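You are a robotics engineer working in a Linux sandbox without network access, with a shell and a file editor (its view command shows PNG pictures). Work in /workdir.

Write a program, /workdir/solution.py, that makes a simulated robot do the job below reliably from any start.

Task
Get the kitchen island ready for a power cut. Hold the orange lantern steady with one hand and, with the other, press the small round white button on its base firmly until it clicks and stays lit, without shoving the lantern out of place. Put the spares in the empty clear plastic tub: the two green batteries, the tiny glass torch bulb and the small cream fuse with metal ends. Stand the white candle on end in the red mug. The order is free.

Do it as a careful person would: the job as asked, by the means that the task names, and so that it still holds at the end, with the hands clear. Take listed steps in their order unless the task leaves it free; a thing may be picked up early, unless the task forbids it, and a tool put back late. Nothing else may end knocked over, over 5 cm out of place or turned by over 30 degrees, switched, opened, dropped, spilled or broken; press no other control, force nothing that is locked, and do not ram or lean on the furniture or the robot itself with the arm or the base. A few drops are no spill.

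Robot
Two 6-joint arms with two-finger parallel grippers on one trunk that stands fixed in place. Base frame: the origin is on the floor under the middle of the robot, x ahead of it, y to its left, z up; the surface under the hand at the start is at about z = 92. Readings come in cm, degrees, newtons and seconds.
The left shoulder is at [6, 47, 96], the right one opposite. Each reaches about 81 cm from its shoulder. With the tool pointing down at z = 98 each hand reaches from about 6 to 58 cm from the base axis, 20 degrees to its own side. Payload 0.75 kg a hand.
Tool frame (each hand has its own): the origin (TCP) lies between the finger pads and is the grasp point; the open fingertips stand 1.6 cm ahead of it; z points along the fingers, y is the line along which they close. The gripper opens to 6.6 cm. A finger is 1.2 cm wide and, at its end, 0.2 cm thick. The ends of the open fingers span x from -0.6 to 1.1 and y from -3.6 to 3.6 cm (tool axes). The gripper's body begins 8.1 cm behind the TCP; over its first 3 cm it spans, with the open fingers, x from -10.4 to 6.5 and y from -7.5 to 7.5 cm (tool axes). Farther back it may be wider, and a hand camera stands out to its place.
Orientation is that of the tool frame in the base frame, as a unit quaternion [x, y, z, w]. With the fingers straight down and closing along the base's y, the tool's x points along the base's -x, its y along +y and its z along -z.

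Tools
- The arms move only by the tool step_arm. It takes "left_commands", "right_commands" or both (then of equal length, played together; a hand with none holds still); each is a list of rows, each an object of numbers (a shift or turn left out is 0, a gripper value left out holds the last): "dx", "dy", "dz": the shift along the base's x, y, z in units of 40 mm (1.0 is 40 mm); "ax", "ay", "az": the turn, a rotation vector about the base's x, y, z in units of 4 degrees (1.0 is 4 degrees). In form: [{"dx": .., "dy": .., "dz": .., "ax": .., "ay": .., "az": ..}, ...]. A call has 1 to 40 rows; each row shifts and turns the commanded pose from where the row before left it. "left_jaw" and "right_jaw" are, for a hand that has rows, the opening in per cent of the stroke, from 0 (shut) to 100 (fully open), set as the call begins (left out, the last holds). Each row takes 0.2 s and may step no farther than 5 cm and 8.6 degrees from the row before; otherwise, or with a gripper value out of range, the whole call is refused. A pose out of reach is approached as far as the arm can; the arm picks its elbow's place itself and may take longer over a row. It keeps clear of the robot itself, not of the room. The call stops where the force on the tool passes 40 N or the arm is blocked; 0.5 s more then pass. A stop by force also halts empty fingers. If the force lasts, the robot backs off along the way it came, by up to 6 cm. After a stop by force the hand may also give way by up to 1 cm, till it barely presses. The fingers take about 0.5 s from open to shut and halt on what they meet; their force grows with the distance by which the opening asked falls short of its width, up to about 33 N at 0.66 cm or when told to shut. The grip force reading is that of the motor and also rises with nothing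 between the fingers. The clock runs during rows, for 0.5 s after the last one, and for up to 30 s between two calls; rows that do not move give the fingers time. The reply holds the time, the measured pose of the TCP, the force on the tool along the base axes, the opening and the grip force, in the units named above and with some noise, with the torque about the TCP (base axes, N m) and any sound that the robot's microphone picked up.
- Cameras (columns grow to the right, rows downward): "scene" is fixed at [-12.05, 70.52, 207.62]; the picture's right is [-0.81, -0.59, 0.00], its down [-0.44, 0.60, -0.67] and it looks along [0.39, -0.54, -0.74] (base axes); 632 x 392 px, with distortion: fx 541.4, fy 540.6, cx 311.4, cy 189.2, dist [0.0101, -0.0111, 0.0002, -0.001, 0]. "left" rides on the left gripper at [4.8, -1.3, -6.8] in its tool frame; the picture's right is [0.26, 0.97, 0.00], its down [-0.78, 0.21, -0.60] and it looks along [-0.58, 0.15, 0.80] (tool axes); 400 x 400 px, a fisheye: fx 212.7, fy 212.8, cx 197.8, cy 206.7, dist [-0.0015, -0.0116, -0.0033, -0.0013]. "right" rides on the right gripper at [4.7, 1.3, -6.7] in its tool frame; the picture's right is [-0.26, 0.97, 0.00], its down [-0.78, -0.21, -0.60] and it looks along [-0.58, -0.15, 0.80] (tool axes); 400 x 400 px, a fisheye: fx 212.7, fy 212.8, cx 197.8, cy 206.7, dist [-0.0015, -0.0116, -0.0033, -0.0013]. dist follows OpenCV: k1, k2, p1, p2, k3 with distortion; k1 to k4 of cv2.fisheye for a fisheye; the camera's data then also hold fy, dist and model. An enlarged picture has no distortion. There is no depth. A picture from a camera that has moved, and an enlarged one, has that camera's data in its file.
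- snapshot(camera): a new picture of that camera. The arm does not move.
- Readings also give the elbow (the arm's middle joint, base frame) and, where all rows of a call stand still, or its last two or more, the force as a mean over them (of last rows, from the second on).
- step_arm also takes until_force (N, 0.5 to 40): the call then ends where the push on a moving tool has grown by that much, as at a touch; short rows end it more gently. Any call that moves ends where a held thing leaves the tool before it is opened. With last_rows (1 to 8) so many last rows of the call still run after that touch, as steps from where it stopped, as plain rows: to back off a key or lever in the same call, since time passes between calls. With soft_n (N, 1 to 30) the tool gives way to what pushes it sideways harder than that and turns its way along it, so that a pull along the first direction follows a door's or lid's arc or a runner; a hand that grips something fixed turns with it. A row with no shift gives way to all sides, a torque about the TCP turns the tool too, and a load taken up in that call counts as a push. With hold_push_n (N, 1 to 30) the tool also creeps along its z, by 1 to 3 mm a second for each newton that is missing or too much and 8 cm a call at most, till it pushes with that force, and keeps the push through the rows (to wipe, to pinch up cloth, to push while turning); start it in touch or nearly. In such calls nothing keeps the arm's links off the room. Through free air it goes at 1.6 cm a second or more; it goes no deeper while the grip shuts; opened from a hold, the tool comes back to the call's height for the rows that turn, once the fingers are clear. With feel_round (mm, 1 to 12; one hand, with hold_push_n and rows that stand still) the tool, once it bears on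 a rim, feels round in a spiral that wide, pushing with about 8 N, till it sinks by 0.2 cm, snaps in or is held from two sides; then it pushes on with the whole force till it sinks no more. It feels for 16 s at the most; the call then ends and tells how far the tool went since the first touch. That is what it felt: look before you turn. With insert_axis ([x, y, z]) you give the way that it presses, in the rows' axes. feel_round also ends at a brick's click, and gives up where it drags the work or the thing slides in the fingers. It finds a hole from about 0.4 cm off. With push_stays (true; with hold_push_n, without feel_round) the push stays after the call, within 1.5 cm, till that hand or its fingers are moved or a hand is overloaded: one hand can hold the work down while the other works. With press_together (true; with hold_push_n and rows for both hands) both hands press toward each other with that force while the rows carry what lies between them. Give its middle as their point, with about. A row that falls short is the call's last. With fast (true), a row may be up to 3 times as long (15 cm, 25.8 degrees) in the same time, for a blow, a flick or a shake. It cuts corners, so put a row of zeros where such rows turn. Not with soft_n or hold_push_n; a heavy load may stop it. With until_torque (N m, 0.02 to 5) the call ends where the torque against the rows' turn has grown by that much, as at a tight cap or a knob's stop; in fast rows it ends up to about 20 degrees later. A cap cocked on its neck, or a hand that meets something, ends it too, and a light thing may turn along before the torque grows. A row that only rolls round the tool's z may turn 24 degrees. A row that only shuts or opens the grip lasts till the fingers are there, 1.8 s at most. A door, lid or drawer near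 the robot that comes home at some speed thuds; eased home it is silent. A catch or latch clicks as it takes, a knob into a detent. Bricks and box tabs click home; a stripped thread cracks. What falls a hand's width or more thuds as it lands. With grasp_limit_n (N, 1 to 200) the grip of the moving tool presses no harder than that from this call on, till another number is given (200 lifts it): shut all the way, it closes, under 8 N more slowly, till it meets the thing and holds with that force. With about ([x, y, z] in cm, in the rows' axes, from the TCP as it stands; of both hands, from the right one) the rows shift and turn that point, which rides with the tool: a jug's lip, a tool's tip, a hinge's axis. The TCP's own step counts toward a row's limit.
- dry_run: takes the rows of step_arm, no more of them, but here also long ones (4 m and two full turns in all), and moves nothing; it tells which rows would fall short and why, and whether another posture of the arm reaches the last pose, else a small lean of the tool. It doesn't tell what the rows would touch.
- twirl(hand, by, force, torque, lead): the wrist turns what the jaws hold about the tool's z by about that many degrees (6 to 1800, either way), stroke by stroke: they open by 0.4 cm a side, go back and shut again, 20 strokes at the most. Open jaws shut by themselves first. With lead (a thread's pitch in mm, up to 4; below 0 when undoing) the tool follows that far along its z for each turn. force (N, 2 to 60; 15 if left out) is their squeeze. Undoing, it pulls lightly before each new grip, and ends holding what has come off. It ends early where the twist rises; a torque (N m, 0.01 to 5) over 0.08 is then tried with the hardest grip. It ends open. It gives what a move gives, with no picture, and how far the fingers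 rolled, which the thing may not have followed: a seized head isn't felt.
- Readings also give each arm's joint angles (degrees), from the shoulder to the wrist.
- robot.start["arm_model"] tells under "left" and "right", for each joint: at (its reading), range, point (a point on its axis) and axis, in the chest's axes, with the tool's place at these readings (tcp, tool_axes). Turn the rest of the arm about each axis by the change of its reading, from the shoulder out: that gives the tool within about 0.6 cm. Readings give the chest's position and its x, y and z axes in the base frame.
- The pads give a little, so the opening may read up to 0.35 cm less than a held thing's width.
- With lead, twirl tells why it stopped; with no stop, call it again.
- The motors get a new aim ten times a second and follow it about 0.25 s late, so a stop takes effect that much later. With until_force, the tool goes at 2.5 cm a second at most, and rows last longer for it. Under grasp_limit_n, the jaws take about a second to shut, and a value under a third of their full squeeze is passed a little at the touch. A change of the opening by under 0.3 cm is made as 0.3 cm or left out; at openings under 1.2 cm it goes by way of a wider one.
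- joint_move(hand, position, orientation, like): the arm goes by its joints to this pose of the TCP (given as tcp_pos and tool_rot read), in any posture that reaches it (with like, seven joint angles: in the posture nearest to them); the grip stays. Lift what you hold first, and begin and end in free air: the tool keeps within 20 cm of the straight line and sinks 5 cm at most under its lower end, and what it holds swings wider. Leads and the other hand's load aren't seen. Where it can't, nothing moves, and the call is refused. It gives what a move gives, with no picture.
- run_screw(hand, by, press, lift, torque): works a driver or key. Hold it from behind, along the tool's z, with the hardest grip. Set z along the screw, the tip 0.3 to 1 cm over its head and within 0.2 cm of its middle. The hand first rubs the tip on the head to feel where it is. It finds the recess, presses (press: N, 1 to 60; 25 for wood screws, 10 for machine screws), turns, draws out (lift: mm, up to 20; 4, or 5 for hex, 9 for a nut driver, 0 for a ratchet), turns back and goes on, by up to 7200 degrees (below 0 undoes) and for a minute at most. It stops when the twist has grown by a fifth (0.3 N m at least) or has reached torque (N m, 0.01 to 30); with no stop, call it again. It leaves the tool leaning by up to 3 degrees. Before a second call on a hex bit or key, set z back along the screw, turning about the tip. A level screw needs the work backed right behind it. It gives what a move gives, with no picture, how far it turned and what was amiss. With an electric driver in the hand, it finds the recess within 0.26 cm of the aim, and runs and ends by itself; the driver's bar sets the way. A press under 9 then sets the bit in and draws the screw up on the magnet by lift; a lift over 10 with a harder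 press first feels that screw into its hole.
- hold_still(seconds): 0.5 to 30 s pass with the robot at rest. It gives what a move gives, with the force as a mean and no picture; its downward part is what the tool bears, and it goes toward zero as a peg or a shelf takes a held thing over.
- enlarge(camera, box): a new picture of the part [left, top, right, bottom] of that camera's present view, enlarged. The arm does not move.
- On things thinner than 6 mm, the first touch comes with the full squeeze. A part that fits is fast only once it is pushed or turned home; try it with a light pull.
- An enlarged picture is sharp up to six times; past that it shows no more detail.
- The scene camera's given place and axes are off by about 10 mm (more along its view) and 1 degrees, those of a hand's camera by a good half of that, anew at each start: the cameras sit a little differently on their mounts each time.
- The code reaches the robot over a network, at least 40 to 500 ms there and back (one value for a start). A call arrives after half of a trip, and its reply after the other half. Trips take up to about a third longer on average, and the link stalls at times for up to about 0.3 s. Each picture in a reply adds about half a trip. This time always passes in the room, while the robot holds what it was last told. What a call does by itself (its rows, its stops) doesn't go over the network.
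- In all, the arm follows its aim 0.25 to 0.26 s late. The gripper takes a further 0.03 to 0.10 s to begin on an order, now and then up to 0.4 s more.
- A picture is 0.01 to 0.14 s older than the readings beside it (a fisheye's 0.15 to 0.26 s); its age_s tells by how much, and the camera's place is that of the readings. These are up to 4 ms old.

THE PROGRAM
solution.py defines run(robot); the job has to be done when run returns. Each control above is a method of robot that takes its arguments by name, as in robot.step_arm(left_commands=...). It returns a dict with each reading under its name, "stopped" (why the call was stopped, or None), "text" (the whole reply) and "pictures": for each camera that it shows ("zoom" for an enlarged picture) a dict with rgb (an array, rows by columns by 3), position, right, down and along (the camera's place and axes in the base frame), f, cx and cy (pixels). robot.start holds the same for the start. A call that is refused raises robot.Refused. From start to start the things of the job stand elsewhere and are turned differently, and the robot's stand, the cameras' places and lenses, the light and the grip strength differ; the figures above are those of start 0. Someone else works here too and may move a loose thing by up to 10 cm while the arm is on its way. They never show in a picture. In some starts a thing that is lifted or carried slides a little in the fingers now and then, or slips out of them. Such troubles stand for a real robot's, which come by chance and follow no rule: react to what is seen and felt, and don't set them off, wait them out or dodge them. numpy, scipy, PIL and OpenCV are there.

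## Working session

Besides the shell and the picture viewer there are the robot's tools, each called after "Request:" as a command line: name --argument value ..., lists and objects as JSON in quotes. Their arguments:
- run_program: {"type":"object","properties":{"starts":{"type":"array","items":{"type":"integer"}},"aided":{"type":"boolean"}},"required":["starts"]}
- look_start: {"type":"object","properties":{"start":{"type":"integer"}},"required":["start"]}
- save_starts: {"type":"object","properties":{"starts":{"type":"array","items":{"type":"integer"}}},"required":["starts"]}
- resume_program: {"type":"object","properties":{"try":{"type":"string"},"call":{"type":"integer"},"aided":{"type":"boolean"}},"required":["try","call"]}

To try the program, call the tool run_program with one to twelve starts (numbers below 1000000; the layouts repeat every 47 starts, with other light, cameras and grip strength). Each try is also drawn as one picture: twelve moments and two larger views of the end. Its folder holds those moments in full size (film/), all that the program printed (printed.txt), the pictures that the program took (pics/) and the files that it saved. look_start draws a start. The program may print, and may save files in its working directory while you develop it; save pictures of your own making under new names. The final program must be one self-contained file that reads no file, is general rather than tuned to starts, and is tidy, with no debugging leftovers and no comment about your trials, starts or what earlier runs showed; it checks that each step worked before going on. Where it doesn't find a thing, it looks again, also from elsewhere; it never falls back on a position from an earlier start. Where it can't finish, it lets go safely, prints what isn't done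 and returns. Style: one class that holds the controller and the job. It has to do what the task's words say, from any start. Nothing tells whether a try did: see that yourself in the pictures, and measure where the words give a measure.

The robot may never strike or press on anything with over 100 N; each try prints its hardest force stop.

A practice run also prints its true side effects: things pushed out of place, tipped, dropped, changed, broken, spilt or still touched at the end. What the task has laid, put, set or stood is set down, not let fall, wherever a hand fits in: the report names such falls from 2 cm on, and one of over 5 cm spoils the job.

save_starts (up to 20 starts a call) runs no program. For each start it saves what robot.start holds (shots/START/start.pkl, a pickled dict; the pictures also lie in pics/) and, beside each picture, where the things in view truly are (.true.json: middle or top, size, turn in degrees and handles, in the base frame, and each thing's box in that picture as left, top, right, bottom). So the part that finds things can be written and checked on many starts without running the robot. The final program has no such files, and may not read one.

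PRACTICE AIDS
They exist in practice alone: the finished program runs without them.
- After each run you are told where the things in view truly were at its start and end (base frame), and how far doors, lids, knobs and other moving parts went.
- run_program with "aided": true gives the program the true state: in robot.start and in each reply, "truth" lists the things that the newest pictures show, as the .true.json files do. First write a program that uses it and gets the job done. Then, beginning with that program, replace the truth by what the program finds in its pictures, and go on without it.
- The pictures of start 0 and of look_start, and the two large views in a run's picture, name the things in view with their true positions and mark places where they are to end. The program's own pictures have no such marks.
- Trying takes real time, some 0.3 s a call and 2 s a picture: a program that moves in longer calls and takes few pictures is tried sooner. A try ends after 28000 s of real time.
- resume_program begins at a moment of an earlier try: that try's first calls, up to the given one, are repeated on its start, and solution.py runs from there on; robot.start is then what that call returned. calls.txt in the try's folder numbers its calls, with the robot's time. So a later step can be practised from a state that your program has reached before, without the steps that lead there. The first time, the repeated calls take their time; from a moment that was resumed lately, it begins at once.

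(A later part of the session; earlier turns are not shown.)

```bash
cd /workdir; cat src/30_things.py src/35_find.py
```

```text
# ------------------------------------------------------------------ things

# Each kind of thing as cylinders (from, to, radius) in its own frame, whose origin is on the worktop.
SHAPES = {
    "lantern": [((0, 0, 0), (0, 0, 11.2), 6.0), ((0, 0, 19.4), (0, 0, 20.6), 5.4), ((0, 0, 11), (0, 0, 21.3), 4.4),
                ((0, 0, 21), (0, 0, 22.1), 2.2), ((-4.6, 0, BAR), (4.6, 0, BAR), 0.55),
                ((-4.1, 0, 21), (-4.1, 0, BAR), 0.55), ((4.1, 0, 21), (4.1, 0, BAR), 0.55),
                ((7, 0, 2), (7, 0, 8.5), 0.9), ((7.4, 0, 2.6), (10.9, 0, 2.6), 1.05)],
    "mug": [((0, 0, 0), (0, 0, 9), 3.9), ((5.6, 0, 1.5), (5.6, 0, 8.2), 2.2)],
    "tub": [((0, 0, 0), (0, 0, TUB_HEIGHT), TUB_STRAIGHT + TUB_CORNER)],
    "battery": [((0, 0, 0), (0, 0, 6), 1.7)],
    "lying battery": [((-3, 0, 1.7), (3, 0, 1.7), 1.7)],
    "fuse": [((-2.5, 0, 0.7), (2.5, 0, 0.7), 0.7)],
    "bulb": [((-1.4, 0, 0.6), (1.4, 0, 0.6), 0.6)],
    "candle": [((-8, 0, 1.05), (8, 0, 1.05), 1.05)],
    "standing candle": [((0, 0, 0), (0, 0, 17.5), 1.5)],
}

# How each kind is gripped: its width, the opening on the way to it and the force.
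GRIPS = {"lantern": (1.0, 3.8, 200), "battery": (3.4, 5.6, 200), "lying battery": (3.4, 5.2, 200),
         "fuse": (1.4, 2.8, 20), "bulb": (1.1, 2.5, 7), "candle": (2.1, 3.6, 200)}

SMALL, TALL = ("fuse", "bulb"), ("lantern", "mug", "tub", "battery")


def make_thing(kind, centre, yaw=0.0, score=0.0):
    """A thing is home once it is where the job wants it. Its credit is how many poor close views are overlooked."""
    return SimpleNamespace(kind=kind, centre=np.array(centre, float), yaw=float(yaw), score=score, home=False, credit=0)


def container_for(thing):
    return "mug" if thing.kind.endswith("candle") else "tub"


def worktop_before(arm):
    """The part of the worktop that an arm reaches easily, as a target for setting things down."""
    return make_thing("worktop", arm.shoulder)


def on(thing, points):
    """Points of a thing's own frame, in the base frame."""
    return thing.centre + np.asarray(points, float) @ about(2, thing.yaw).T


def tub_walls(tub):
    def distance(p):
        x, y, z = np.moveaxis((p - tub.centre) @ about(2, tub.yaw), -1, 0)
        side = box_distance(np.abs(x) - TUB_STRAIGHT, np.abs(y) - TUB_STRAIGHT) - TUB_CORNER + 0.05 * (TUB_HEIGHT - z)
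        return box_distance(np.abs(side) - 0.15, z - TUB_HEIGHT)
    return distance


def thing_solids(thing):
    if thing.kind == "tub":
        return [tub_walls(thing)]
    return [cylinder(*on(thing, [start, end]), radius) for start, end, radius in SHAPES[thing.kind]]


def thing_spheres(kind):
    """Centres, in its own frame, and radii of spheres that fill a kind of thing."""
    centres, radii = [], []
    for start, end, radius in SHAPES[kind]:
        start, end = np.array([start, end], float)
        inset = unit(end - start) * min(0.6 * radius, length(end - start) / 2)
        count = int(length(end - start) / radius / 1.5) + 1 + (length(end - start) > 2 * radius)
        centres += list(np.linspace(start + inset, end - inset, count))
        radii += [radius] * count
    return np.array(centres), np.array(radii)


def room_for(kind, origins, facings, solids):
    """The gap that a kind of thing leaves to some solids at each of some poses."""
    centres, radii = thing_spheres(kind)
    return clearance(origins[..., None, :] + centres @ np.swapaxes(facings, -1, -2), radii, solids)


def back_of_worktop(edge):
    """Where glasses and dishes stand, and the tall machines behind them, as one solid."""
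    def distance(p):
        before, height = edge + FREE_DEPTH - p[..., 0], p[..., 2] - TOP
        return np.minimum(box_distance(before, height - 10), box_distance(before + 14, height - 45))
    return distance


def grasps(kind, random, count, lifting=True):
    """Random grasps in a thing's own frame: the TCPs, the tool's orientations and what each costs.

    A lantern that is not to be lifted may also be held by either upright of its handle.
    """
    def drawn(limit):
        return random.uniform(-limit, limit, count)

    tools = DOWN @ about(2, 180 * random.integers(0, 2, count))
    if kind == "battery":
        tools, heights = about(2, drawn(180)) @ about(1, drawn(55)) @ tools, 5.0 + drawn(0.4)
        points, depths = heights[:, None] * UP, np.full(count, 1.0)
        costs = 1.5 * np.abs(tools[:, 2, 0]) + 2 * (heights - 4.6) ** 2
    elif kind == "lantern":
        tools = about(0, drawn(100)) @ about(1, drawn(75)) @ tools
        over_weight = 0.8 - 0.85 * tools[:, 0, 2]       # the crank's side is heavier, and the pads bear near their tips
        points = np.c_[over_weight, np.zeros(count), np.full(count, BAR)]
        side = random.integers(-1, 2, count) * (not lifting)
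        points = np.where(side[:, None], np.c_[4.1 * side, np.zeros(count), BAR - 2.6 + drawn(0.3)], points)
        tools = about(1, 90 * side) @ tools
        depths, costs = np.full(count, 1.3), 1.5 * np.abs(tools[:, 2, 1]) + 1.5 * np.abs(side)
    else:
        radius, daring = SHAPES[kind][0][2], np.abs(drawn(1))
        askew = daring * drawn(32) * (kind in SMALL)        # the fingers turn a small thing square as they shut
        tools = about(2, askew) @ about(0, daring * drawn(36)) @ about(1, drawn(56)) @ tools
        points = np.c_[(kind == "candle") * (4.5 + drawn(1.2)), np.zeros(count), np.full(count, radius)]
        lean, roll = np.abs(tools[:, 2, :2]).T
        depths = np.minimum((radius - 0.1 - (radius + 0.3) * roll - TIP_HALF_WIDTH * lean) / -tools[:, 2, 2], 1.2)
        costs = lean + 4 * roll + 60 * roll ** 2 + (askew / 9) ** 2
    return points + depths[:, None] * tools[..., 2] - tools @ TIP, tools, costs


def swivelled(grasp, changes):
    """The TCPs and orientations of a grasp once the thing has turned by an angle between the pads and shifted."""
    pads, tools = TIP - [0, 0, 0.9], grasp.tool @ about(1, changes[..., 0])
    return grasp.tcp + grasp.tool @ pads - tools @ pads + changes[..., 1:], tools


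def presses(lantern, random, count):
    """Random poses of a shut hand with its tip on the button: the TCPs, the orientations and what each costs."""
    inward = heading(lantern.yaw + 90)
    tools = frame(inward + random.normal(0, 0.7, (count, 3)), random.normal(size=(count, 3)))
    push = inward @ tools
    tip_first = (push[:, 2] > 0.15 + np.abs(push[:, :2]) @ [0.36, 0.43]) & (tools[:, 2, 2] < 0)
    costs = 5 * (1 - push[:, 2]) + 6 * np.maximum(-push[:, 0], 0)
    return on(lantern, BUTTON) - touch_points(tools, inward), tools, np.where(tip_first, costs, np.inf)


def touch_points(tools, way):
    """From the TCP to where a shut hand first touches what it moves toward."""
    leading = TIP + [TIP_HALF_WIDTH, 0.15, 0] * np.clip(2 * way @ tools, -1, 1)
    return np.einsum("...ij,...j", tools, leading)


# ---------------------------------------------------------- finding things

def ramp(value, low, high):
    return np.clip((value - low) / (high - low), 0, 1)


# How much a pixel has of each colour, from its log brightness, red/green and green/blue.
COLOURS = {
    "orange": lambda level, red, yellow: ramp(red, 0.22, 0.48) * ramp(yellow, 0.02, 0.25) * ramp(level, -1.9, -1.3),
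    "red": lambda level, red, yellow: ramp(red, 0.15, 0.55) * ramp(yellow - 0.2 * red, 0.12, -0.08),
    "green": lambda level, red, yellow: ramp(red, -0.12, -0.4),
    "black": lambda level, red, yellow: ramp(level, -0.6, -1.5) * ramp(np.hypot(red, yellow), 0.7, 0.3),
    "brass": lambda level, red, yellow: (ramp(yellow - 0.4 * level, 0.15, 0.6)
                                         * ramp(red, 0.65, 0.45) * ramp(red, -0.25, -0.05)),
    "cream": lambda level, red, yellow: ramp(yellow, 0.0, 0.16) * ramp(level, -0.35, -0.05) * ramp(red, 0.35, 0.2),
    "white": lambda level, red, yellow: 3 * ramp(level, -0.15, 0.7) * ramp(np.hypot(red, yellow), 0.35, 0.2),
    "pale": lambda level, red, yellow: ramp(red, 0.45, 0.22) * ramp(level, -1.5, -1.0),
    "wax": lambda level, red, yellow: ramp(red, 0.4, 0.2) * ramp(level, -1.1, -0.6) * ramp(yellow, -0.06, 0.0),
    "wood": lambda level, red, yellow: (ramp(red, 0.08, 0.22) * ramp(red, 0.55, 0.4)
                                        * ramp(yellow, 0.1, 0.27) * ramp(level, -1.3, -0.9)),
    "haze": lambda level, red, yellow: (2.5 * ramp(red + yellow, 0.08, -0.17)
                                        * ramp(np.hypot(red, yellow), 0.4, 0.25) * ramp(level, -0.9, -0.6)),
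}

# How each kind looks, as cylinders (colour, weight, from, to, radius) in its own frame.
LOOKS = {
    "lantern": [("orange", 3, (0, 0, 19.4), (0, 0, 20.4), 5.3), ("orange", 3, (0, 0, 0.2), (0, 0, 10.6), 5.95),
                ("black", 1, (-3, 0, BAR), (3, 0, BAR), 0.5), ("black", 0.5, (-4.1, 0, 21), (-4.1, 0, 25.4), 0.5),
                ("black", 0.5, (4.1, 0, 21), (4.1, 0, 25.4), 0.5), ("wood", 0.7, (8.1, 0, 2.6), (10.9, 0, 2.6), 1.0),
                ("pale", 0.3, (7.2, 0, 3.6), (7.2, 0, 8), 0.5), ("pale", 0.7, (0, -6, 4.5), BUTTON, 0.95)],
    "mug": [("red", 4, (0, 0, 0.3), (0, 0, 9), 3.85), ("red", 0.5, (4.4, 0, 7.5), (6.8, 0, 7.5), 0.55),
            ("red", 0.5, (7.2, 0, 3), (7.2, 0, 7), 0.5)],
    "tub": [("haze", 1, (0, 0, 0.3), (0, 0, TUB_HEIGHT), TUB_CORNER - 0.15)],
    "battery": [("green", 3, (0, 0, 0), (0, 0, 5.9), 1.68), ("pale", 0.5, (0, 0, 5.9), (0, 0, 6.1), 0.45)],
    "lying battery": [("green", 1, (-2.95, 0, 1.7), (2.95, 0, 1.7), 1.68)],
    "fuse": [("brass", 1, (1.4, 0, 0.7), (2.5, 0, 0.7), 0.68), ("brass", 1, (-2.5, 0, 0.7), (-1.4, 0, 0.7), 0.68),
             ("cream", 1.5, (-1.4, 0, 0.7), (1.4, 0, 0.7), 0.7)],
    "bulb": [("brass", 1.5, (-1.4, 0, 0.45), (-0.2, 0, 0.45), 0.46), ("white", 1, (0, 0, 0.6), (1.15, 0, 0.6), 0.52)],
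    "candle": [("white", 3, (-8, 0, 1.05), (8, 0, 1.05), 1.03), ("white", 1, (-8, 0, 1.05), (-6.5, 0, 1.05), 1.03),
               ("white", 1, (6.5, 0, 1.05), (8, 0, 1.05), 1.03)],
    "standing candle": [("wax", 1, (0, 0, 6.5), (0, 0, 9.5), 1.03)],
}
LOOKS["button"] = LOOKS["lantern"][-1:]

# The least likeness that counts as a find.
ENOUGH = {"lantern": 0.35, "mug": 0.28, "tub": 0.44, "battery": 0.33, "lying battery": 0.4, "fuse": 0.33,
          "bulb": 0.46, "candle": 0.55, "standing candle": 0.35, "button": 0.45}


def colour_map(view, colour):
    """Per pixel: how much it has of a colour, and whether it shows the room."""
    if colour not in view.cues:
        view.cues[colour] = np.dstack([COLOURS[colour](*np.moveaxis(tones(view), -1, 0)), view.seen]).astype(np.float32)
    return view.cues[colour]


def silhouette(start, end, radius, eyes, straight=0.0, fine=1):
    """Points on a cylinder's outline as each eye sees it, the ways out of it there, and the lengths they stand for.

    With straight, the cylinder is widened to a box with round corners. With fine, there are more points.
    """
    axis, middle, size = unit(end - start), (start + end) / 2, length(end - start)
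    along = ((eyes - middle) @ axis)[:, None, None]
    aside = (eyes - middle)[:, None] - along * axis
    front = unit(aside)
    side = np.cross(axis, front)
    half = np.arccos(np.minimum((radius + straight) / length(aside)[..., None], 1))
    arc = np.linspace(-1, 1, 12 * (fine + bool(straight)) + 1)[1::2, None]
    count = fine * int(np.clip(size / radius, 2, 6))
    pieces = []
    for sign in (-1, 1):
        faces = sign * along > size / 2
        span = np.where(faces, np.pi - half, half)
        angle = np.pi * faces + span * arc
        spokes = np.cos(angle) * front + np.sin(angle) * side
        pieces.append((sign * size / 2 * axis, spokes,
                       np.cross(axis, spokes) * (radius + straight) * 2 * span / len(arc)))
        spokes = np.repeat(np.cos(half) * front + sign * np.sin(half) * side, count, axis=1)
        pieces.append((np.linspace(-size / 2, size / 2, 2 * count + 1)[1::2, None] * axis, spokes,
                       np.broadcast_to(axis * size / count * (half > 0), spokes.shape)))
    offsets = np.hstack([shift + radius * spokes + straight * np.clip(2 * spokes, -1, 1)
                         for shift, spokes, _ in pieces])
    across = np.cross(np.hstack([piece[2] for piece in pieces]), unit(middle + offsets - eyes[:, None]))
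    return middle + offsets, unit(across) * np.sign(np.sum(across * offsets, axis=-1, keepdims=True)), length(across)


def contrast(view, part, origins, facings, slack, straight=0.0):
    """For poses of a part: its colour's contrast across its outline, and how much of that the view shows."""
    colour, _, start, end, radius = part
    eyes = np.einsum("ni,nij->nj", view.position - origins, facings)
    points, outward, lengths = silhouette(np.array(start, float), np.array(end, float), radius, eyes, straight)
    shares = lengths / (lengths.sum(1, keepdims=True) + 1e-9)
    pixel = length(eyes - start)[:, None, None] / view.focal[0]
    step = np.minimum(np.maximum(slack, 1.5 * pixel), 0.8 * (radius + straight))
    inner, outer = (sample(colour_map(view, colour), project(view, origins[:, None] + ends @ facings.swapaxes(1, 2)))
                    for ends in (points - step * outward, points + np.maximum(step, slack) * outward))
    shown = shares * inner[..., 1] * outer[..., 1] * np.minimum(0.3 * (radius + straight) / pixel[..., 0], 1)
    return np.sum(shown * np.clip(inner[..., 0] - outer[..., 0], -1, 1), axis=1), shown.sum(1)


def likeness(kind, views, origins, facings, slack):
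    """How well a kind of thing at some poses fits the views, from 0 to 1."""
    score = 0
    for part in LOOKS[kind]:
        fits, shown = np.array([contrast(view, part, origins, facings, slack, TUB_STRAIGHT * (kind == "tub"))
                                for view in views]).swapaxes(0, 1)
        trust = 0.3 + np.clip(fits / (shown + 0.05), 0, 1)
        score += part[1] * np.sum(trust * fits, axis=0) / np.maximum(np.sum(trust * shown, axis=0), 0.5)
    return score / sum(part[1] for part in LOOKS[kind])


def agreement(thing, views):
    """How well a thing's main part fits the view that it fits worst."""
    fits, shown = np.hstack([contrast(view, LOOKS[thing.kind][0], thing.centre[None], about(2, [thing.yaw]), 0.3)
                             for view in views])
    return np.min((fits + 0.1) / (shown + 0.15))


def size_of(kind):
    """The radius of a kind's main part, and how far its parts stand out from its middle."""
    if kind == "tub":
        return TUB_STRAIGHT, TUB_STRAIGHT + TUB_CORNER
    return LOOKS[kind][0][4], max(length(np.array(end[:2], float)) for part in LOOKS[kind] for end in part[2:4]) + 0.5


def climb(score, spread, slack, finest, random):
    """Finds the small change that scores best, by drawing changes round the best ones so far."""
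    change = np.zeros(len(spread))
    for share in (1, 0.75, 0.55, 0.4, 0.3, 0.2):
        changes = change + share * np.array(spread) * random.normal(size=(150, len(spread)))
        scores = score(changes, max(share * slack, finest))
        weights = np.exp(50 * (scores - scores.max()))
        change = weights @ changes / weights.sum()
    return change, float(score(change[None], 1.5 * finest)[0])


def settle(thing, views, spread, random, free_height=False, both_ends=True):
    """The thing at the pose nearby that fits the views best. The candle moves lengthwise only if both ends show."""
    kind, (radius, extent) = thing.kind, size_of(thing.kind)
    middle = on(thing, LOOKS[kind][0][2:4]).mean(0)
    views = [view for view in views if unit(middle - view.position) @ view.axes[:, 2] > 0.3]
    if not views:
        return make_thing(kind, thing.centre, thing.yaw)
    turns = kind not in ("battery", "standing candle", "button")
    spreads = spread * np.array([3 * both_ends if kind == "candle" else 1, 1, free_height, turns * 57 / extent])

    def scores(changes, slack):
        origins, facings = on(thing, changes[:, :3]), about(2, thing.yaw + changes[:, 3])
        return likeness(kind, views, origins, facings, slack) - 0.01 * changes[:, 2] ** 2

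    change, score = climb(scores, spreads, 0.6 * spread, min(0.2 * radius, 0.3), random)
    return make_thing(kind, on(thing, change[:3]), wrap(thing.yaw + change[3]), score)


def likeliest(kind, views, low, high, free, random):
    """The best fit of a kind of thing in a part of the worktop, or None; free tells which spots to try."""
    colour, _, start, end, _ = LOOKS[kind][0]
    radius, extent = size_of(kind)
    cell, core = min(0.7 * radius, 1.2), (np.array(start) + end) / 2
    spots = plane_grid(low, ((high - low) / cell).astype(int) + 1, core[2], cell)
    values = np.array([sample(colour_map(view, colour), project(view, spots)) for view in views])
    amount = np.sum(values[..., 0] * values[..., 1], axis=0) / (values[..., 1].sum(0) + 0.5)
    strength = (blur(amount, 0.4 * radius / cell) - 0.8 * blur(amount, 2 * radius / cell))[free(spots)]
    yaws = np.linspace(0, 360, int(np.clip(4 * extent / cell, 1, 24)), endpoint=False)
    cores = spots[free(spots)][np.argsort(-strength)[:int(2500 * cell ** -1.5 / len(yaws))]]

    def turned(cores, yaws, slack):
        origins, yaws = (cores[:, None] - about(2, yaws) @ core).reshape(-1, 3), np.tile(yaws, len(cores))
        return origins, yaws, likeness(kind, views, origins, about(2, yaws), slack)

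    found = []
    origins, yaws, scores = turned(cores, yaws, 0.8 * cell) if len(cores) else (None, None, np.zeros(1))
    while len(found) < 6 and scores.max() > 0.1:
        best = scores.argmax()
        thing = settle(make_thing(kind, origins[best], yaws[best]), views, 0.7 * cell, random)
        scores[length(origins - origins[best]) < 1.5 * radius + 0.3 * extent] = 0
        rivals = turned(on(thing, [core]), thing.yaw + np.arange(0, 360, 7.5), 0.5 * cell)
        best = rivals[2].argmax()
        found += [thing, settle(make_thing(kind, rivals[0][best], rivals[1][best]), views, 0.3 * cell, random)]
    within = [thing for thing in found if np.all(np.abs(thing.centre[:2] - (low + high) / 2) < (high - low) / 2 + 1.5)]
    return max(within, key=lambda thing: thing.score, default=None)


def facing_evidence(lantern, views):
    """How surely the views show the lantern's crank and button on this side rather than the opposite one."""
    facings, evidence = about(2, lantern.yaw + np.array([0, 180])), np.zeros(2)
    for part in LOOKS["lantern"][-3:]:
        for view in views:
            fits, shown = contrast(view, part, np.array([lantern.centre] * 2), facings, 0.35)
            outward = facings @ unit(np.multiply(part[3], [1, 1, 0]))
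            toward = unit(view.position - lantern.centre - facings @ part[3]) * outward
            evidence += part[1] * (fits - 0.35 * shown) * ramp(toward.sum(1), 0.1, 0.3)
    return evidence[0] - evidence[1]


def band_evidence(battery, views):
    """How surely the views show a lying battery's cream band, which marks its top, at this end of its x axis."""
    axis, evidence = heading(battery.yaw), 0.0
    spots = on(battery, [[x, 0, 1.7] for x in (-2.1, -1.5, 1.5, 2.1)])
    for view in views:
        side = np.cross(axis, np.cross(unit(view.position - battery.centre), axis))
        green, seen = sample(colour_map(view, "green"), project(view, spots + 1.7 * unit(side))).T
        evidence += green @ [1, 1, -1, -1] * seen.min() * length(side)
    return evidence


def hiding(view, things):
    """A view in which what some things cover counts as unseen."""
    seen = view.seen.copy()
    for thing in things:
        for start, end, radius in SHAPES[thing.kind]:
            ends = on(thing, [start, end])
            rims = np.vstack([ring(tip, ends[1] - ends[0], radius + 0.2) for tip in ends])
            if (unit(rims - view.position) @ view.axes[:, 2]).min() > 0:
                paint(seen, project(view, rims), 0)
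    return SimpleNamespace(**{**vars(view), "seen": seen, "cues": {"tones": tones(view)}})


def wick_contrast(view, tip, outward):
    """How clearly a view shows a short, thin line that stands out from a candle's end."""
    across = unit(np.cross(outward, tip - view.position))
    along, aside = np.arange(-0.8, 2.4, 0.04)[:, None, None], np.linspace(-0.45, 0.45, 31)[:, None]
    tone = sample(tones(view), project(view, tip + along * outward + aside * across)) * [1, 2, 3]
    tone = cv2.blur(tone, (1, 7))
    left, right = tone[:, 3:-3] - tone[:, :-6], tone[:, 3:-3] - tone[:, 6:]
    ridge = np.maximum(length(left + right) - length(left - right), 0)
    return max(np.max(ridge[first:first + 8].min(0) - ridge[first + 28:first + 42].mean(0)) for first in range(8, 36))


def candle_shift(view, later, grasp, random):
    """How the candle has turned and shifted in a grasp, by a view in the tool frame and one after a small move.

    Its wax is smooth and grey, and it stays still in the picture while the room moves.
    """
    foot, tip, radius = (np.array(part, float) for part in SHAPES["candle"][0])
    tone = blur(tones(view), 0.7)
    grey = ramp(length(tone[..., 1:]), 0.4, 0.2)
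    smooth = ramp(np.sqrt(np.abs(cv2.cornerMinEigenVal(blur(np.exp(tone[..., 0]), 1.2), 5))), 0.007, 0.003)
    change = np.subtract(*(np.log(blur(each.rgb, 1).mean(2) + 25) for each in (view, later)))
    stirred = ramp(blur(np.abs(change - np.median(change[view.seen > 0])), 1.2), 0.04, 0.1)
    layers = np.dstack([tone, grey * (1 - stirred), grey * smooth - stirred, view.seen])

    def scores(changes, slack):
        tcps, tools = swivelled(grasp, changes)
        eyes = tcps + tools @ view.position
        points, outward, lengths = silhouette(foot, tip, radius, eyes, fine=4)
        across = points + np.multiply.outer([-0.6, -slack, slack, 0.6], outward) - tcps[:, None]
        values = sample(layers, project(view, across @ tools))
        (deep, inner, outer, _), (calm, waxes, seen) = values[..., :3], np.moveaxis(values[..., 3:], -1, 0)
        edges = calm[0] * ramp(length(inner - outer) - length(inner - deep), 0, 0.2)
        fits = waxes[0] - 0.9 + seen[2] * (edges + 0.5 * seen[3] * (waxes[0] - waxes[3]))
        unlikely = 0.12 * ramp(np.abs(changes[:, 0]), 5, 10) + changes[:, 1:] ** 2 @ [0.04, 0.6, 0.6]
        through_hand = np.sum((foot - tcps) * tools[..., 2], axis=1) < -7
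        return np.sum(fits * seen[0] * lengths / length(points - eyes[:, None]), axis=1) - unlikely - 9 * through_hand

    grid = np.array([[angle, slide, 0, 0] for angle in range(-178, 179, 4) for slide in (-2, -1, 0, 1)], float)
    fits = []
    for first in [np.zeros(4)] + [sector[scores(sector, 0.25).argmax()] for sector in np.split(grid, 9)]:
        change, score = climb(lambda c, slack: scores(first + c, slack) / 2, [6, 0.5, 0.12, 0.15], 0.22, 0.07, random)
        fits.append((score, first + change))
    angle, slide = max(fits, key=lambda fit: fit[0])[1][:2]
    return np.array([angle, max(slide, 0), 0, 0])       # its weight can only draw it out foot first
```

```bash
cd /workdir; cat src/40_ctrl.py
```

```text
# ----------------------------------------------------------------- the job

class PowerCutJob:
    """Drives both arms, keeps track of the things and does the job."""

    def __init__(self, robot):
        self.robot, self.reply = robot, robot.start
        self.random = np.random.default_rng(0)
        self.arms = [make_arm(name, robot.start) for name in ("left", "right")]
        for arm in self.arms:
            camera, (tcp, tool) = make_view(robot.start["pictures"][arm.name]), self.read_pose(arm)
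            arm.lens, arm.lens_axes = (camera.position - tcp) @ tool, tool.T @ camera.axes
        self.scene_error = np.zeros(6)
        self.chart = np.zeros(CHART_SHAPE, np.float32)
        self.edge = WORK_LOW[0]
        self.things, self.last_seen, self.vain_searches, self.let_go = [], {}, [], None
        self.lantern_place, self.misses, self.clicked = None, 0, False

    # -- readings

    def call(self, control, **arguments):
        """Uses one of the robot's controls and keeps its readings. A click at the held lantern is its button's."""
        reply = getattr(self.robot, control)(**arguments)
        if "left_tcp_pos" in reply:
            self.reply = reply
        if "click" in str(reply.get("heard")) and any(map(self.holds_lantern, self.arms)):
            self.clicked = True
        return reply

    def other(self, arm):
        return self.arms[arm is self.arms[0]]

    def holds_lantern(self, arm):
        return arm.held is not None and arm.held.thing.kind == "lantern"

    def width(self, arm):
        return self.reply[f"{arm.name}_width"]

    def read_pose(self, arm):
        return (np.array(self.reply[f"{arm.name}_tcp_pos"]),
                Rotation.from_quat(self.reply[f"{arm.name}_tool_rot"]).as_matrix())

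    def read_joints(self, arm, pose=None):
        """The motors' angles, refined by the tool's pose, which reads more finely."""
        q = np.array(self.reply[f"{arm.name}_joint angles"])[arm.joints] * arm.sense
        fine = inverse(arm, *(pose or self.read_pose(arm)), np.sign(q[4]))
        return fine if np.abs(fine - q).max() < 1.0 else q

    def joints(self, arm):
        return self.read_joints(arm) + arm.offsets

    def pose(self, arm, q=None):
        """The best estimate of the tool's true pose."""
        tcp, tool = forward(arm, self.joints(arm) if q is None else q)
        return tcp + arm.slip[:3], turn(arm.slip[3:]) @ tool

    def branch(self, arm):
        return np.sign(self.joints(arm)[4])

    def solve(self, arm, tcp, tool, branch):
        return inverse(arm, tcp - arm.slip[:3], turn(-arm.slip[3:]) @ tool, branch)

    # -- moving

    def send(self, arm, aims, rest=1, **options):
        """Leads the aim through some joint angles, the first of which it is at."""
        tcp, tool = forward(arm, np.array(aims))
        steps = np.hstack([np.diff(tcp, axis=0), turn_between(tool[:-1], tool[1:])]) if len(aims) > 1 else []
        rows = []
        for step in steps:
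            parts = int(max(length(step[:3]) / 4.8, length(step[3:]) / 8.3)) + 1
            rows += [dict(zip(("dx", "dy", "dz", "ax", "ay", "az"), (step / 4 / parts).tolist()))] * parts
        rows += [{"dx": 0.0}] * rest
        for first in range(0, len(rows), 40):
            reply = self.call("step_arm", **{f"{arm.name}_commands": rows[first:first + 40]}, **options)
            if reply["stopped"]:
                for each in self.arms:      # a stop puts the aims where the arms are
                    each.burden, each.way = np.zeros(3), np.zeros(6)
                    each.aim = self.aim_for(each, self.joints(each))
                raise Setback(f"the {arm.name} arm was stopped: {reply['stopped']}")
        return reply

    def aim_for(self, arm, q):
        """The aim that brings the soft joints to a posture, against their friction and the arm's burden."""
        return q - arm.offsets + trail(arm, q, arm.way) + joint_torques(arm, q, arm.burden) / STIFFNESS

    def drive(self, arm, path, pace=2.8, **options):
        """Follows a path of joint angles through free air at some cm a row."""
        last = turned = self.joints(arm)
        aims = [self.aim_for(arm, last)]
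        for goal in path:
            tcp, tool = forward(arm, np.linspace(last, goal, 9))
            extent = max(length(np.diff(tcp, axis=0)).sum(), length(turn_between(tool[:-1], tool[1:])).sum() / 2.4,
                         np.abs(goal - last).max() / 2.8)
            for q in np.linspace(last, goal, int(extent / pace) + 2)[1:]:
                clear = np.abs(q - turned) > 0.08
                arm.way, turned = np.where(clear, np.sign(q - turned), arm.way), np.where(clear, q, turned)
                aims.append(self.aim_for(arm, q))
            last = goal
        self.send(arm, aims, **options)
        arm.aim = self.aim_for(arm, self.joints(arm))

    def calibrate_friction(self, arm):
        """Rocks all joints a little and sets the leads by the motion that is lost on turning back."""
        middle, lost = self.joints(arm), []
        for way in (1, -1, 1):
            goal = middle + way * np.array([1.2, -1.8, 2.0, 2.0, 2.0, 2.0])
            self.drive(arm, [goal], pace=0.7)
            lost.append((goal - self.joints(arm)) / (trail(arm, middle, arm.way) - trail(arm, middle, -arm.way)))
        arm.friction = np.clip(0.9 * arm.friction * (1 + np.mean(lost[1:], axis=0)), 0.2, 1.6)

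    def shift_aim(self, arm, aim):
        """Moves an arm's aim, whether or not the joints can follow."""
        aims, arm.aim = np.linspace(arm.aim, aim, 4), aim
        return self.send(arm, aims, rest=2)

    def bear(self, arm, force, q):
        """Makes the fingertips exert a force on what they touch at a posture, or less if the strain reads high."""
        change = joint_torques(arm, q, force - arm.burden)
        arm.way = np.where(np.abs(change) > 0.02, np.sign(change), arm.way)
        for arm.burden in np.linspace(arm.burden, force, 2 + int(length(force - arm.burden) / 5) * force.any())[1:]:
            if length(self.shift_aim(arm, self.aim_for(arm, q))[f"{arm.name}_mean force"]) > 24:
                break

    def line(self, arm, tcp, tool):
        """Joint angles along the straight way to a tool pose."""
        start, facing = self.pose(arm)
        swing = turn_between(facing, tool)
        share = np.linspace(0, 1, int(max(length(tcp - start), length(swing) / 3)) + 2)[1:, None]
        return self.solve(arm, start + share * (tcp - start), turn(share * swing) @ facing, self.branch(arm))

    def follow(self, arm, path, pace):
        """Drives along the joint angles of a tool's way. It is a setback if a joint would have to swing round."""
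        if np.abs(np.diff(np.vstack([self.joints(arm), path]), axis=0)).max() > 25:
            raise Setback(f"the {arm.name} arm cannot move straight there")
        self.drive(arm, path, pace)

    def glide(self, arm, tcp, tool, within=0.4, pace=1.0):
        """Moves the tool straight to a pose, leg by leg, and corrects what the soft joints leave over."""
        owed = np.zeros(6)
        for _ in range(len(self.line(arm, tcp, tool)) // 3 + 3):
            path = self.line(arm, tcp, tool)[:4]
            self.follow(arm, path, pace)
            (reached, facing), owed = self.pose(arm), owed + path[-1] - self.joints(arm)
            if length(reached - self.pose(arm, self.joints(arm) + owed)[0]) > 1.8:
                self.send(arm, [arm.aim + owed, arm.aim])
                raise Setback(f"something is in the {arm.name} hand's way")
            if length(reached - tcp) < within and length(turn_between(facing, tool)) < 8 * within:
                break

    def withdraw(self, arm):
        """Takes a hand back out the way it went in, at the second try if need be."""
        way_out, arm.way_out = arm.way_out, None
        if way_out:
            try:
                self.glide(arm, *way_out, within=0.8)
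            except Setback:
                self.glide(arm, *way_out, within=0.8)

    def set_jaw(self, arm, opening, force=200):
        """Opens or shuts a gripper and gives the width it comes to."""
        self.send(arm, [self.joints(arm)], rest=6 if force < 200 else 3, grasp_limit_n=force,
                  **{f"{arm.name}_jaw": float(np.clip(100 * opening / STROKE, 0, 100))})
        arm.opening = self.width(arm)
        return arm.opening

    # -- planning

    def solids(self, arm, without=()):
        """All that an arm has to keep clear of, but for the worktop. A lost thing may be anywhere round its place."""
        other = self.other(arm)
        lost = [cylinder(spot, spot + 9 * UP, 15) for kind, spot in self.last_seen.items()
                if kind in TALL and self.missing(kind) and kind not in self.vain_searches]
        return arm_solids(other, self.joints(other)) + [MAST] + self.standing(without) + lost

    def standing(self, without=()):
        """The solids that stand on the worktop."""
        back = back_of_worktop(self.edge)
        for thing in self.things:
            if thing.kind != "lantern" and thing.centre[0] > self.edge + FREE_DEPTH - 5:
                back = eased(back, thing.centre + 4 * UP, 6)
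        return [back] + [solid for thing in self.besides(without) for solid in thing_solids(thing)]

    def besides(self, without):
        return [thing for thing in self.things if not any(thing is left_out for left_out in without)]

    def gaps(self, arm, q, solids, opening=None):
        """The gaps that postures leave to each of the solids, to the worktop and to the arm itself.

        The hand counts as it is, or as empty if an opening is given. Its fingertips may near the worktop.
        """
        load = arm.held.spheres if arm.held and opening is None else None
        centres, radii = arm_spheres(arm, q, arm.opening if opening is None else opening, load)
        surface = eased(worktop, forward(arm, q)[0][..., None, :])
        return np.array([clearance(centres, radii, [solid]) for solid in solids + [surface]]
                        + [own_gap(arm, q, centres, radii) + 1.5])

    def gap(self, arm, q, solids, opening=None):
        return self.gaps(arm, q, solids, opening).min(0)

    def route(self, arm, goal, margin=2.5):
        """A clear path of straight legs in joint space, or None. Near its ends it may be as tight as they are."""
        start, solids = self.joints(arm), self.solids(arm)
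        ends = np.array([start, goal])
        end_tcps, end_gaps = forward(arm, ends)[0], self.gaps(arm, ends, solids)

        def clear(a, b):
            q = np.linspace(a, b, int(np.abs(b - a).max() / 2.5) + 3)
            tcp = forward(arm, q)[0]
            away = length(tcp[:, None] - end_tcps)
            allowed = np.minimum(margin, (end_gaps[:, None] - 0.3 + 0.12 * away).min(2))
            needed = np.maximum(allowed.min(0), np.minimum(allowed, 0.8))
            inward = np.minimum(self.edge + 4 if arm.held else 10, (end_tcps[:, 0] - 2 + 0.1 * away).min(1))
            upward = np.minimum(TOP + 11, (end_tcps[:, 2] - 1.5 + 0.15 * away).min(1))
            return ((tcp[:, 0] > inward) & (tcp[:, 2] > upward)).all() and (self.gaps(arm, q, solids) > needed).all()

        def apart(a, b):
            return length(JOINT_WEIGHTS * (a - b))

        def link(paths, via):
            nearest = sorted(paths[1:], key=lambda path: apart(path[-1], via))[:2]
            return next((path + [via] for path in paths[:1] + nearest if clear(path[-1], via)), None)

        if clear(start, goal):
            return [goal]
        outward, homeward = [[start]], [[goal]]
        for spread in (12, 25, 8, 45):
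            share = np.clip(self.random.uniform(-0.2, 1.2, (500, 1)), 0, 1)
            vias = start + share * (goal - start) + self.random.normal(0, spread, (500, 6)) / JOINT_WEIGHTS
            vias = vias[comfort(arm, vias) > 0]
            vias = vias[self.gap(arm, vias, solids) > margin]
            for via in vias[np.argsort(apart(vias, start) + apart(vias, goal))][:50]:
                out, back = link(outward, via), link(homeward, via)
                if out and back:
                    return out[1:] + back[-2::-1]
                outward, homeward = outward + [out] * bool(out), homeward + [back] * bool(back)
        return None

    def travel(self, arm, goal, path=None):
        """Moves an arm to a posture by a clear way."""
        path = path or self.route(arm, goal)
        if path is None:
            raise Setback(f"the {arm.name} arm has no clear way")
        self.drive(arm, path)
        if np.abs(self.joints(arm) - goal).max() > 8:
            motor = goal - arm.offsets
            tcp, tool = forward(arm, motor)
            self.call("joint_move", hand=arm.name, position=tcp.tolist(),
                      orientation=Rotation.from_matrix(tool).as_quat().tolist(),
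                      like=np.insert(motor * arm.sense, 2, 0).tolist())

    def postures(self, arm, tcp, tool):
        """For each tool pose, the more comfortable of the wrist's two postures, and its comfort."""
        both = np.array([self.solve(arm, tcp, tool, branch) for branch in (1, -1)])
        ease = comfort(arm, both)
        bent_down = (ease[0] > 3) & (np.abs(both[0, ..., 3]) < 125) | (ease[0] >= ease[1])
        return np.where(bent_down[..., None], both[0], both[1]), np.where(bent_down, ease[0], ease[1])

    def reach_costs(self, arm, tcp, tool, back, strength=0.0):
        """The postures on the straight way to tool poses from a little back, and what their joint angles cost.

        With strength, a bent elbow is worth more: a stretched arm cannot tell force from friction.
        """
        q = self.postures(arm, tcp, tool)[0]
        way = np.array([q] + [self.solve(arm, tcp + share * back, tool, np.sign(q[:, 4])) for share in (0.2, 0.55, 1)])
        ease = np.where(np.abs(np.diff(way, axis=0)).max((0, 2)) < 25, comfort(arm, way).min(0), -1)
        costs = 1.5 * np.exp(-np.abs(ease) / 5) + strength * np.exp((40 - q[:, 2]) / 12) + 0.5 * (q[:, 4] < 0)
        return way, np.where(ease > 0, costs, np.inf)

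    def with_gaps(self, arm, way, costs, solids, opening, most=1500):
        """Adds what the closeness of the solids costs. Only some of the cheaper ways are checked and stay in."""
        tried = np.argsort(costs + 2 * self.random.gumbel(size=len(costs)))[:min(most, np.isfinite(costs).sum())]
        gap = np.zeros(len(costs))
        gap[tried] = np.inf
        for q in way:
            tried = tried[gap[tried] > 0.25]
            gap[tried] = np.minimum(gap[tried], self.gap(arm, q[tried], solids, opening))
        return np.where(gap > 0.25, costs + 5 * np.exp(-np.abs(gap) / 0.7), np.inf)

    def rest_posture(self, arm):
        """The folded posture that hides least of the worktop from the scene camera."""
        swings = np.sign(arm.shoulder[1]) * np.arange(-15, 91, 15)
        postures = np.array([[swing, -35, 95, 0, 100, 0] for swing in swings], float)
        camera = self.robot.start["pictures"]["scene"]["position"]
        rays = unit(plane_grid(WORK_LOW, (WORK_HIGH - WORK_LOW).astype(int) // 4, cell=4).reshape(-1, 3) - camera)
        centres, radii = arm_spheres(arm, postures, STROKE)
        miss = length(np.cross((centres - camera)[:, :, None], rays)) - radii[:, None]
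        return postures[np.argmin((miss < 2).any(1).sum(1) + np.abs(swings) / 15)]

    def park(self, arm):
        """Folds an arm away, unless it holds something."""
        goal = self.rest_posture(arm)
        if not arm.held and np.abs(self.joints(arm) - goal).max() > 12:
            self.travel(arm, goal)
```

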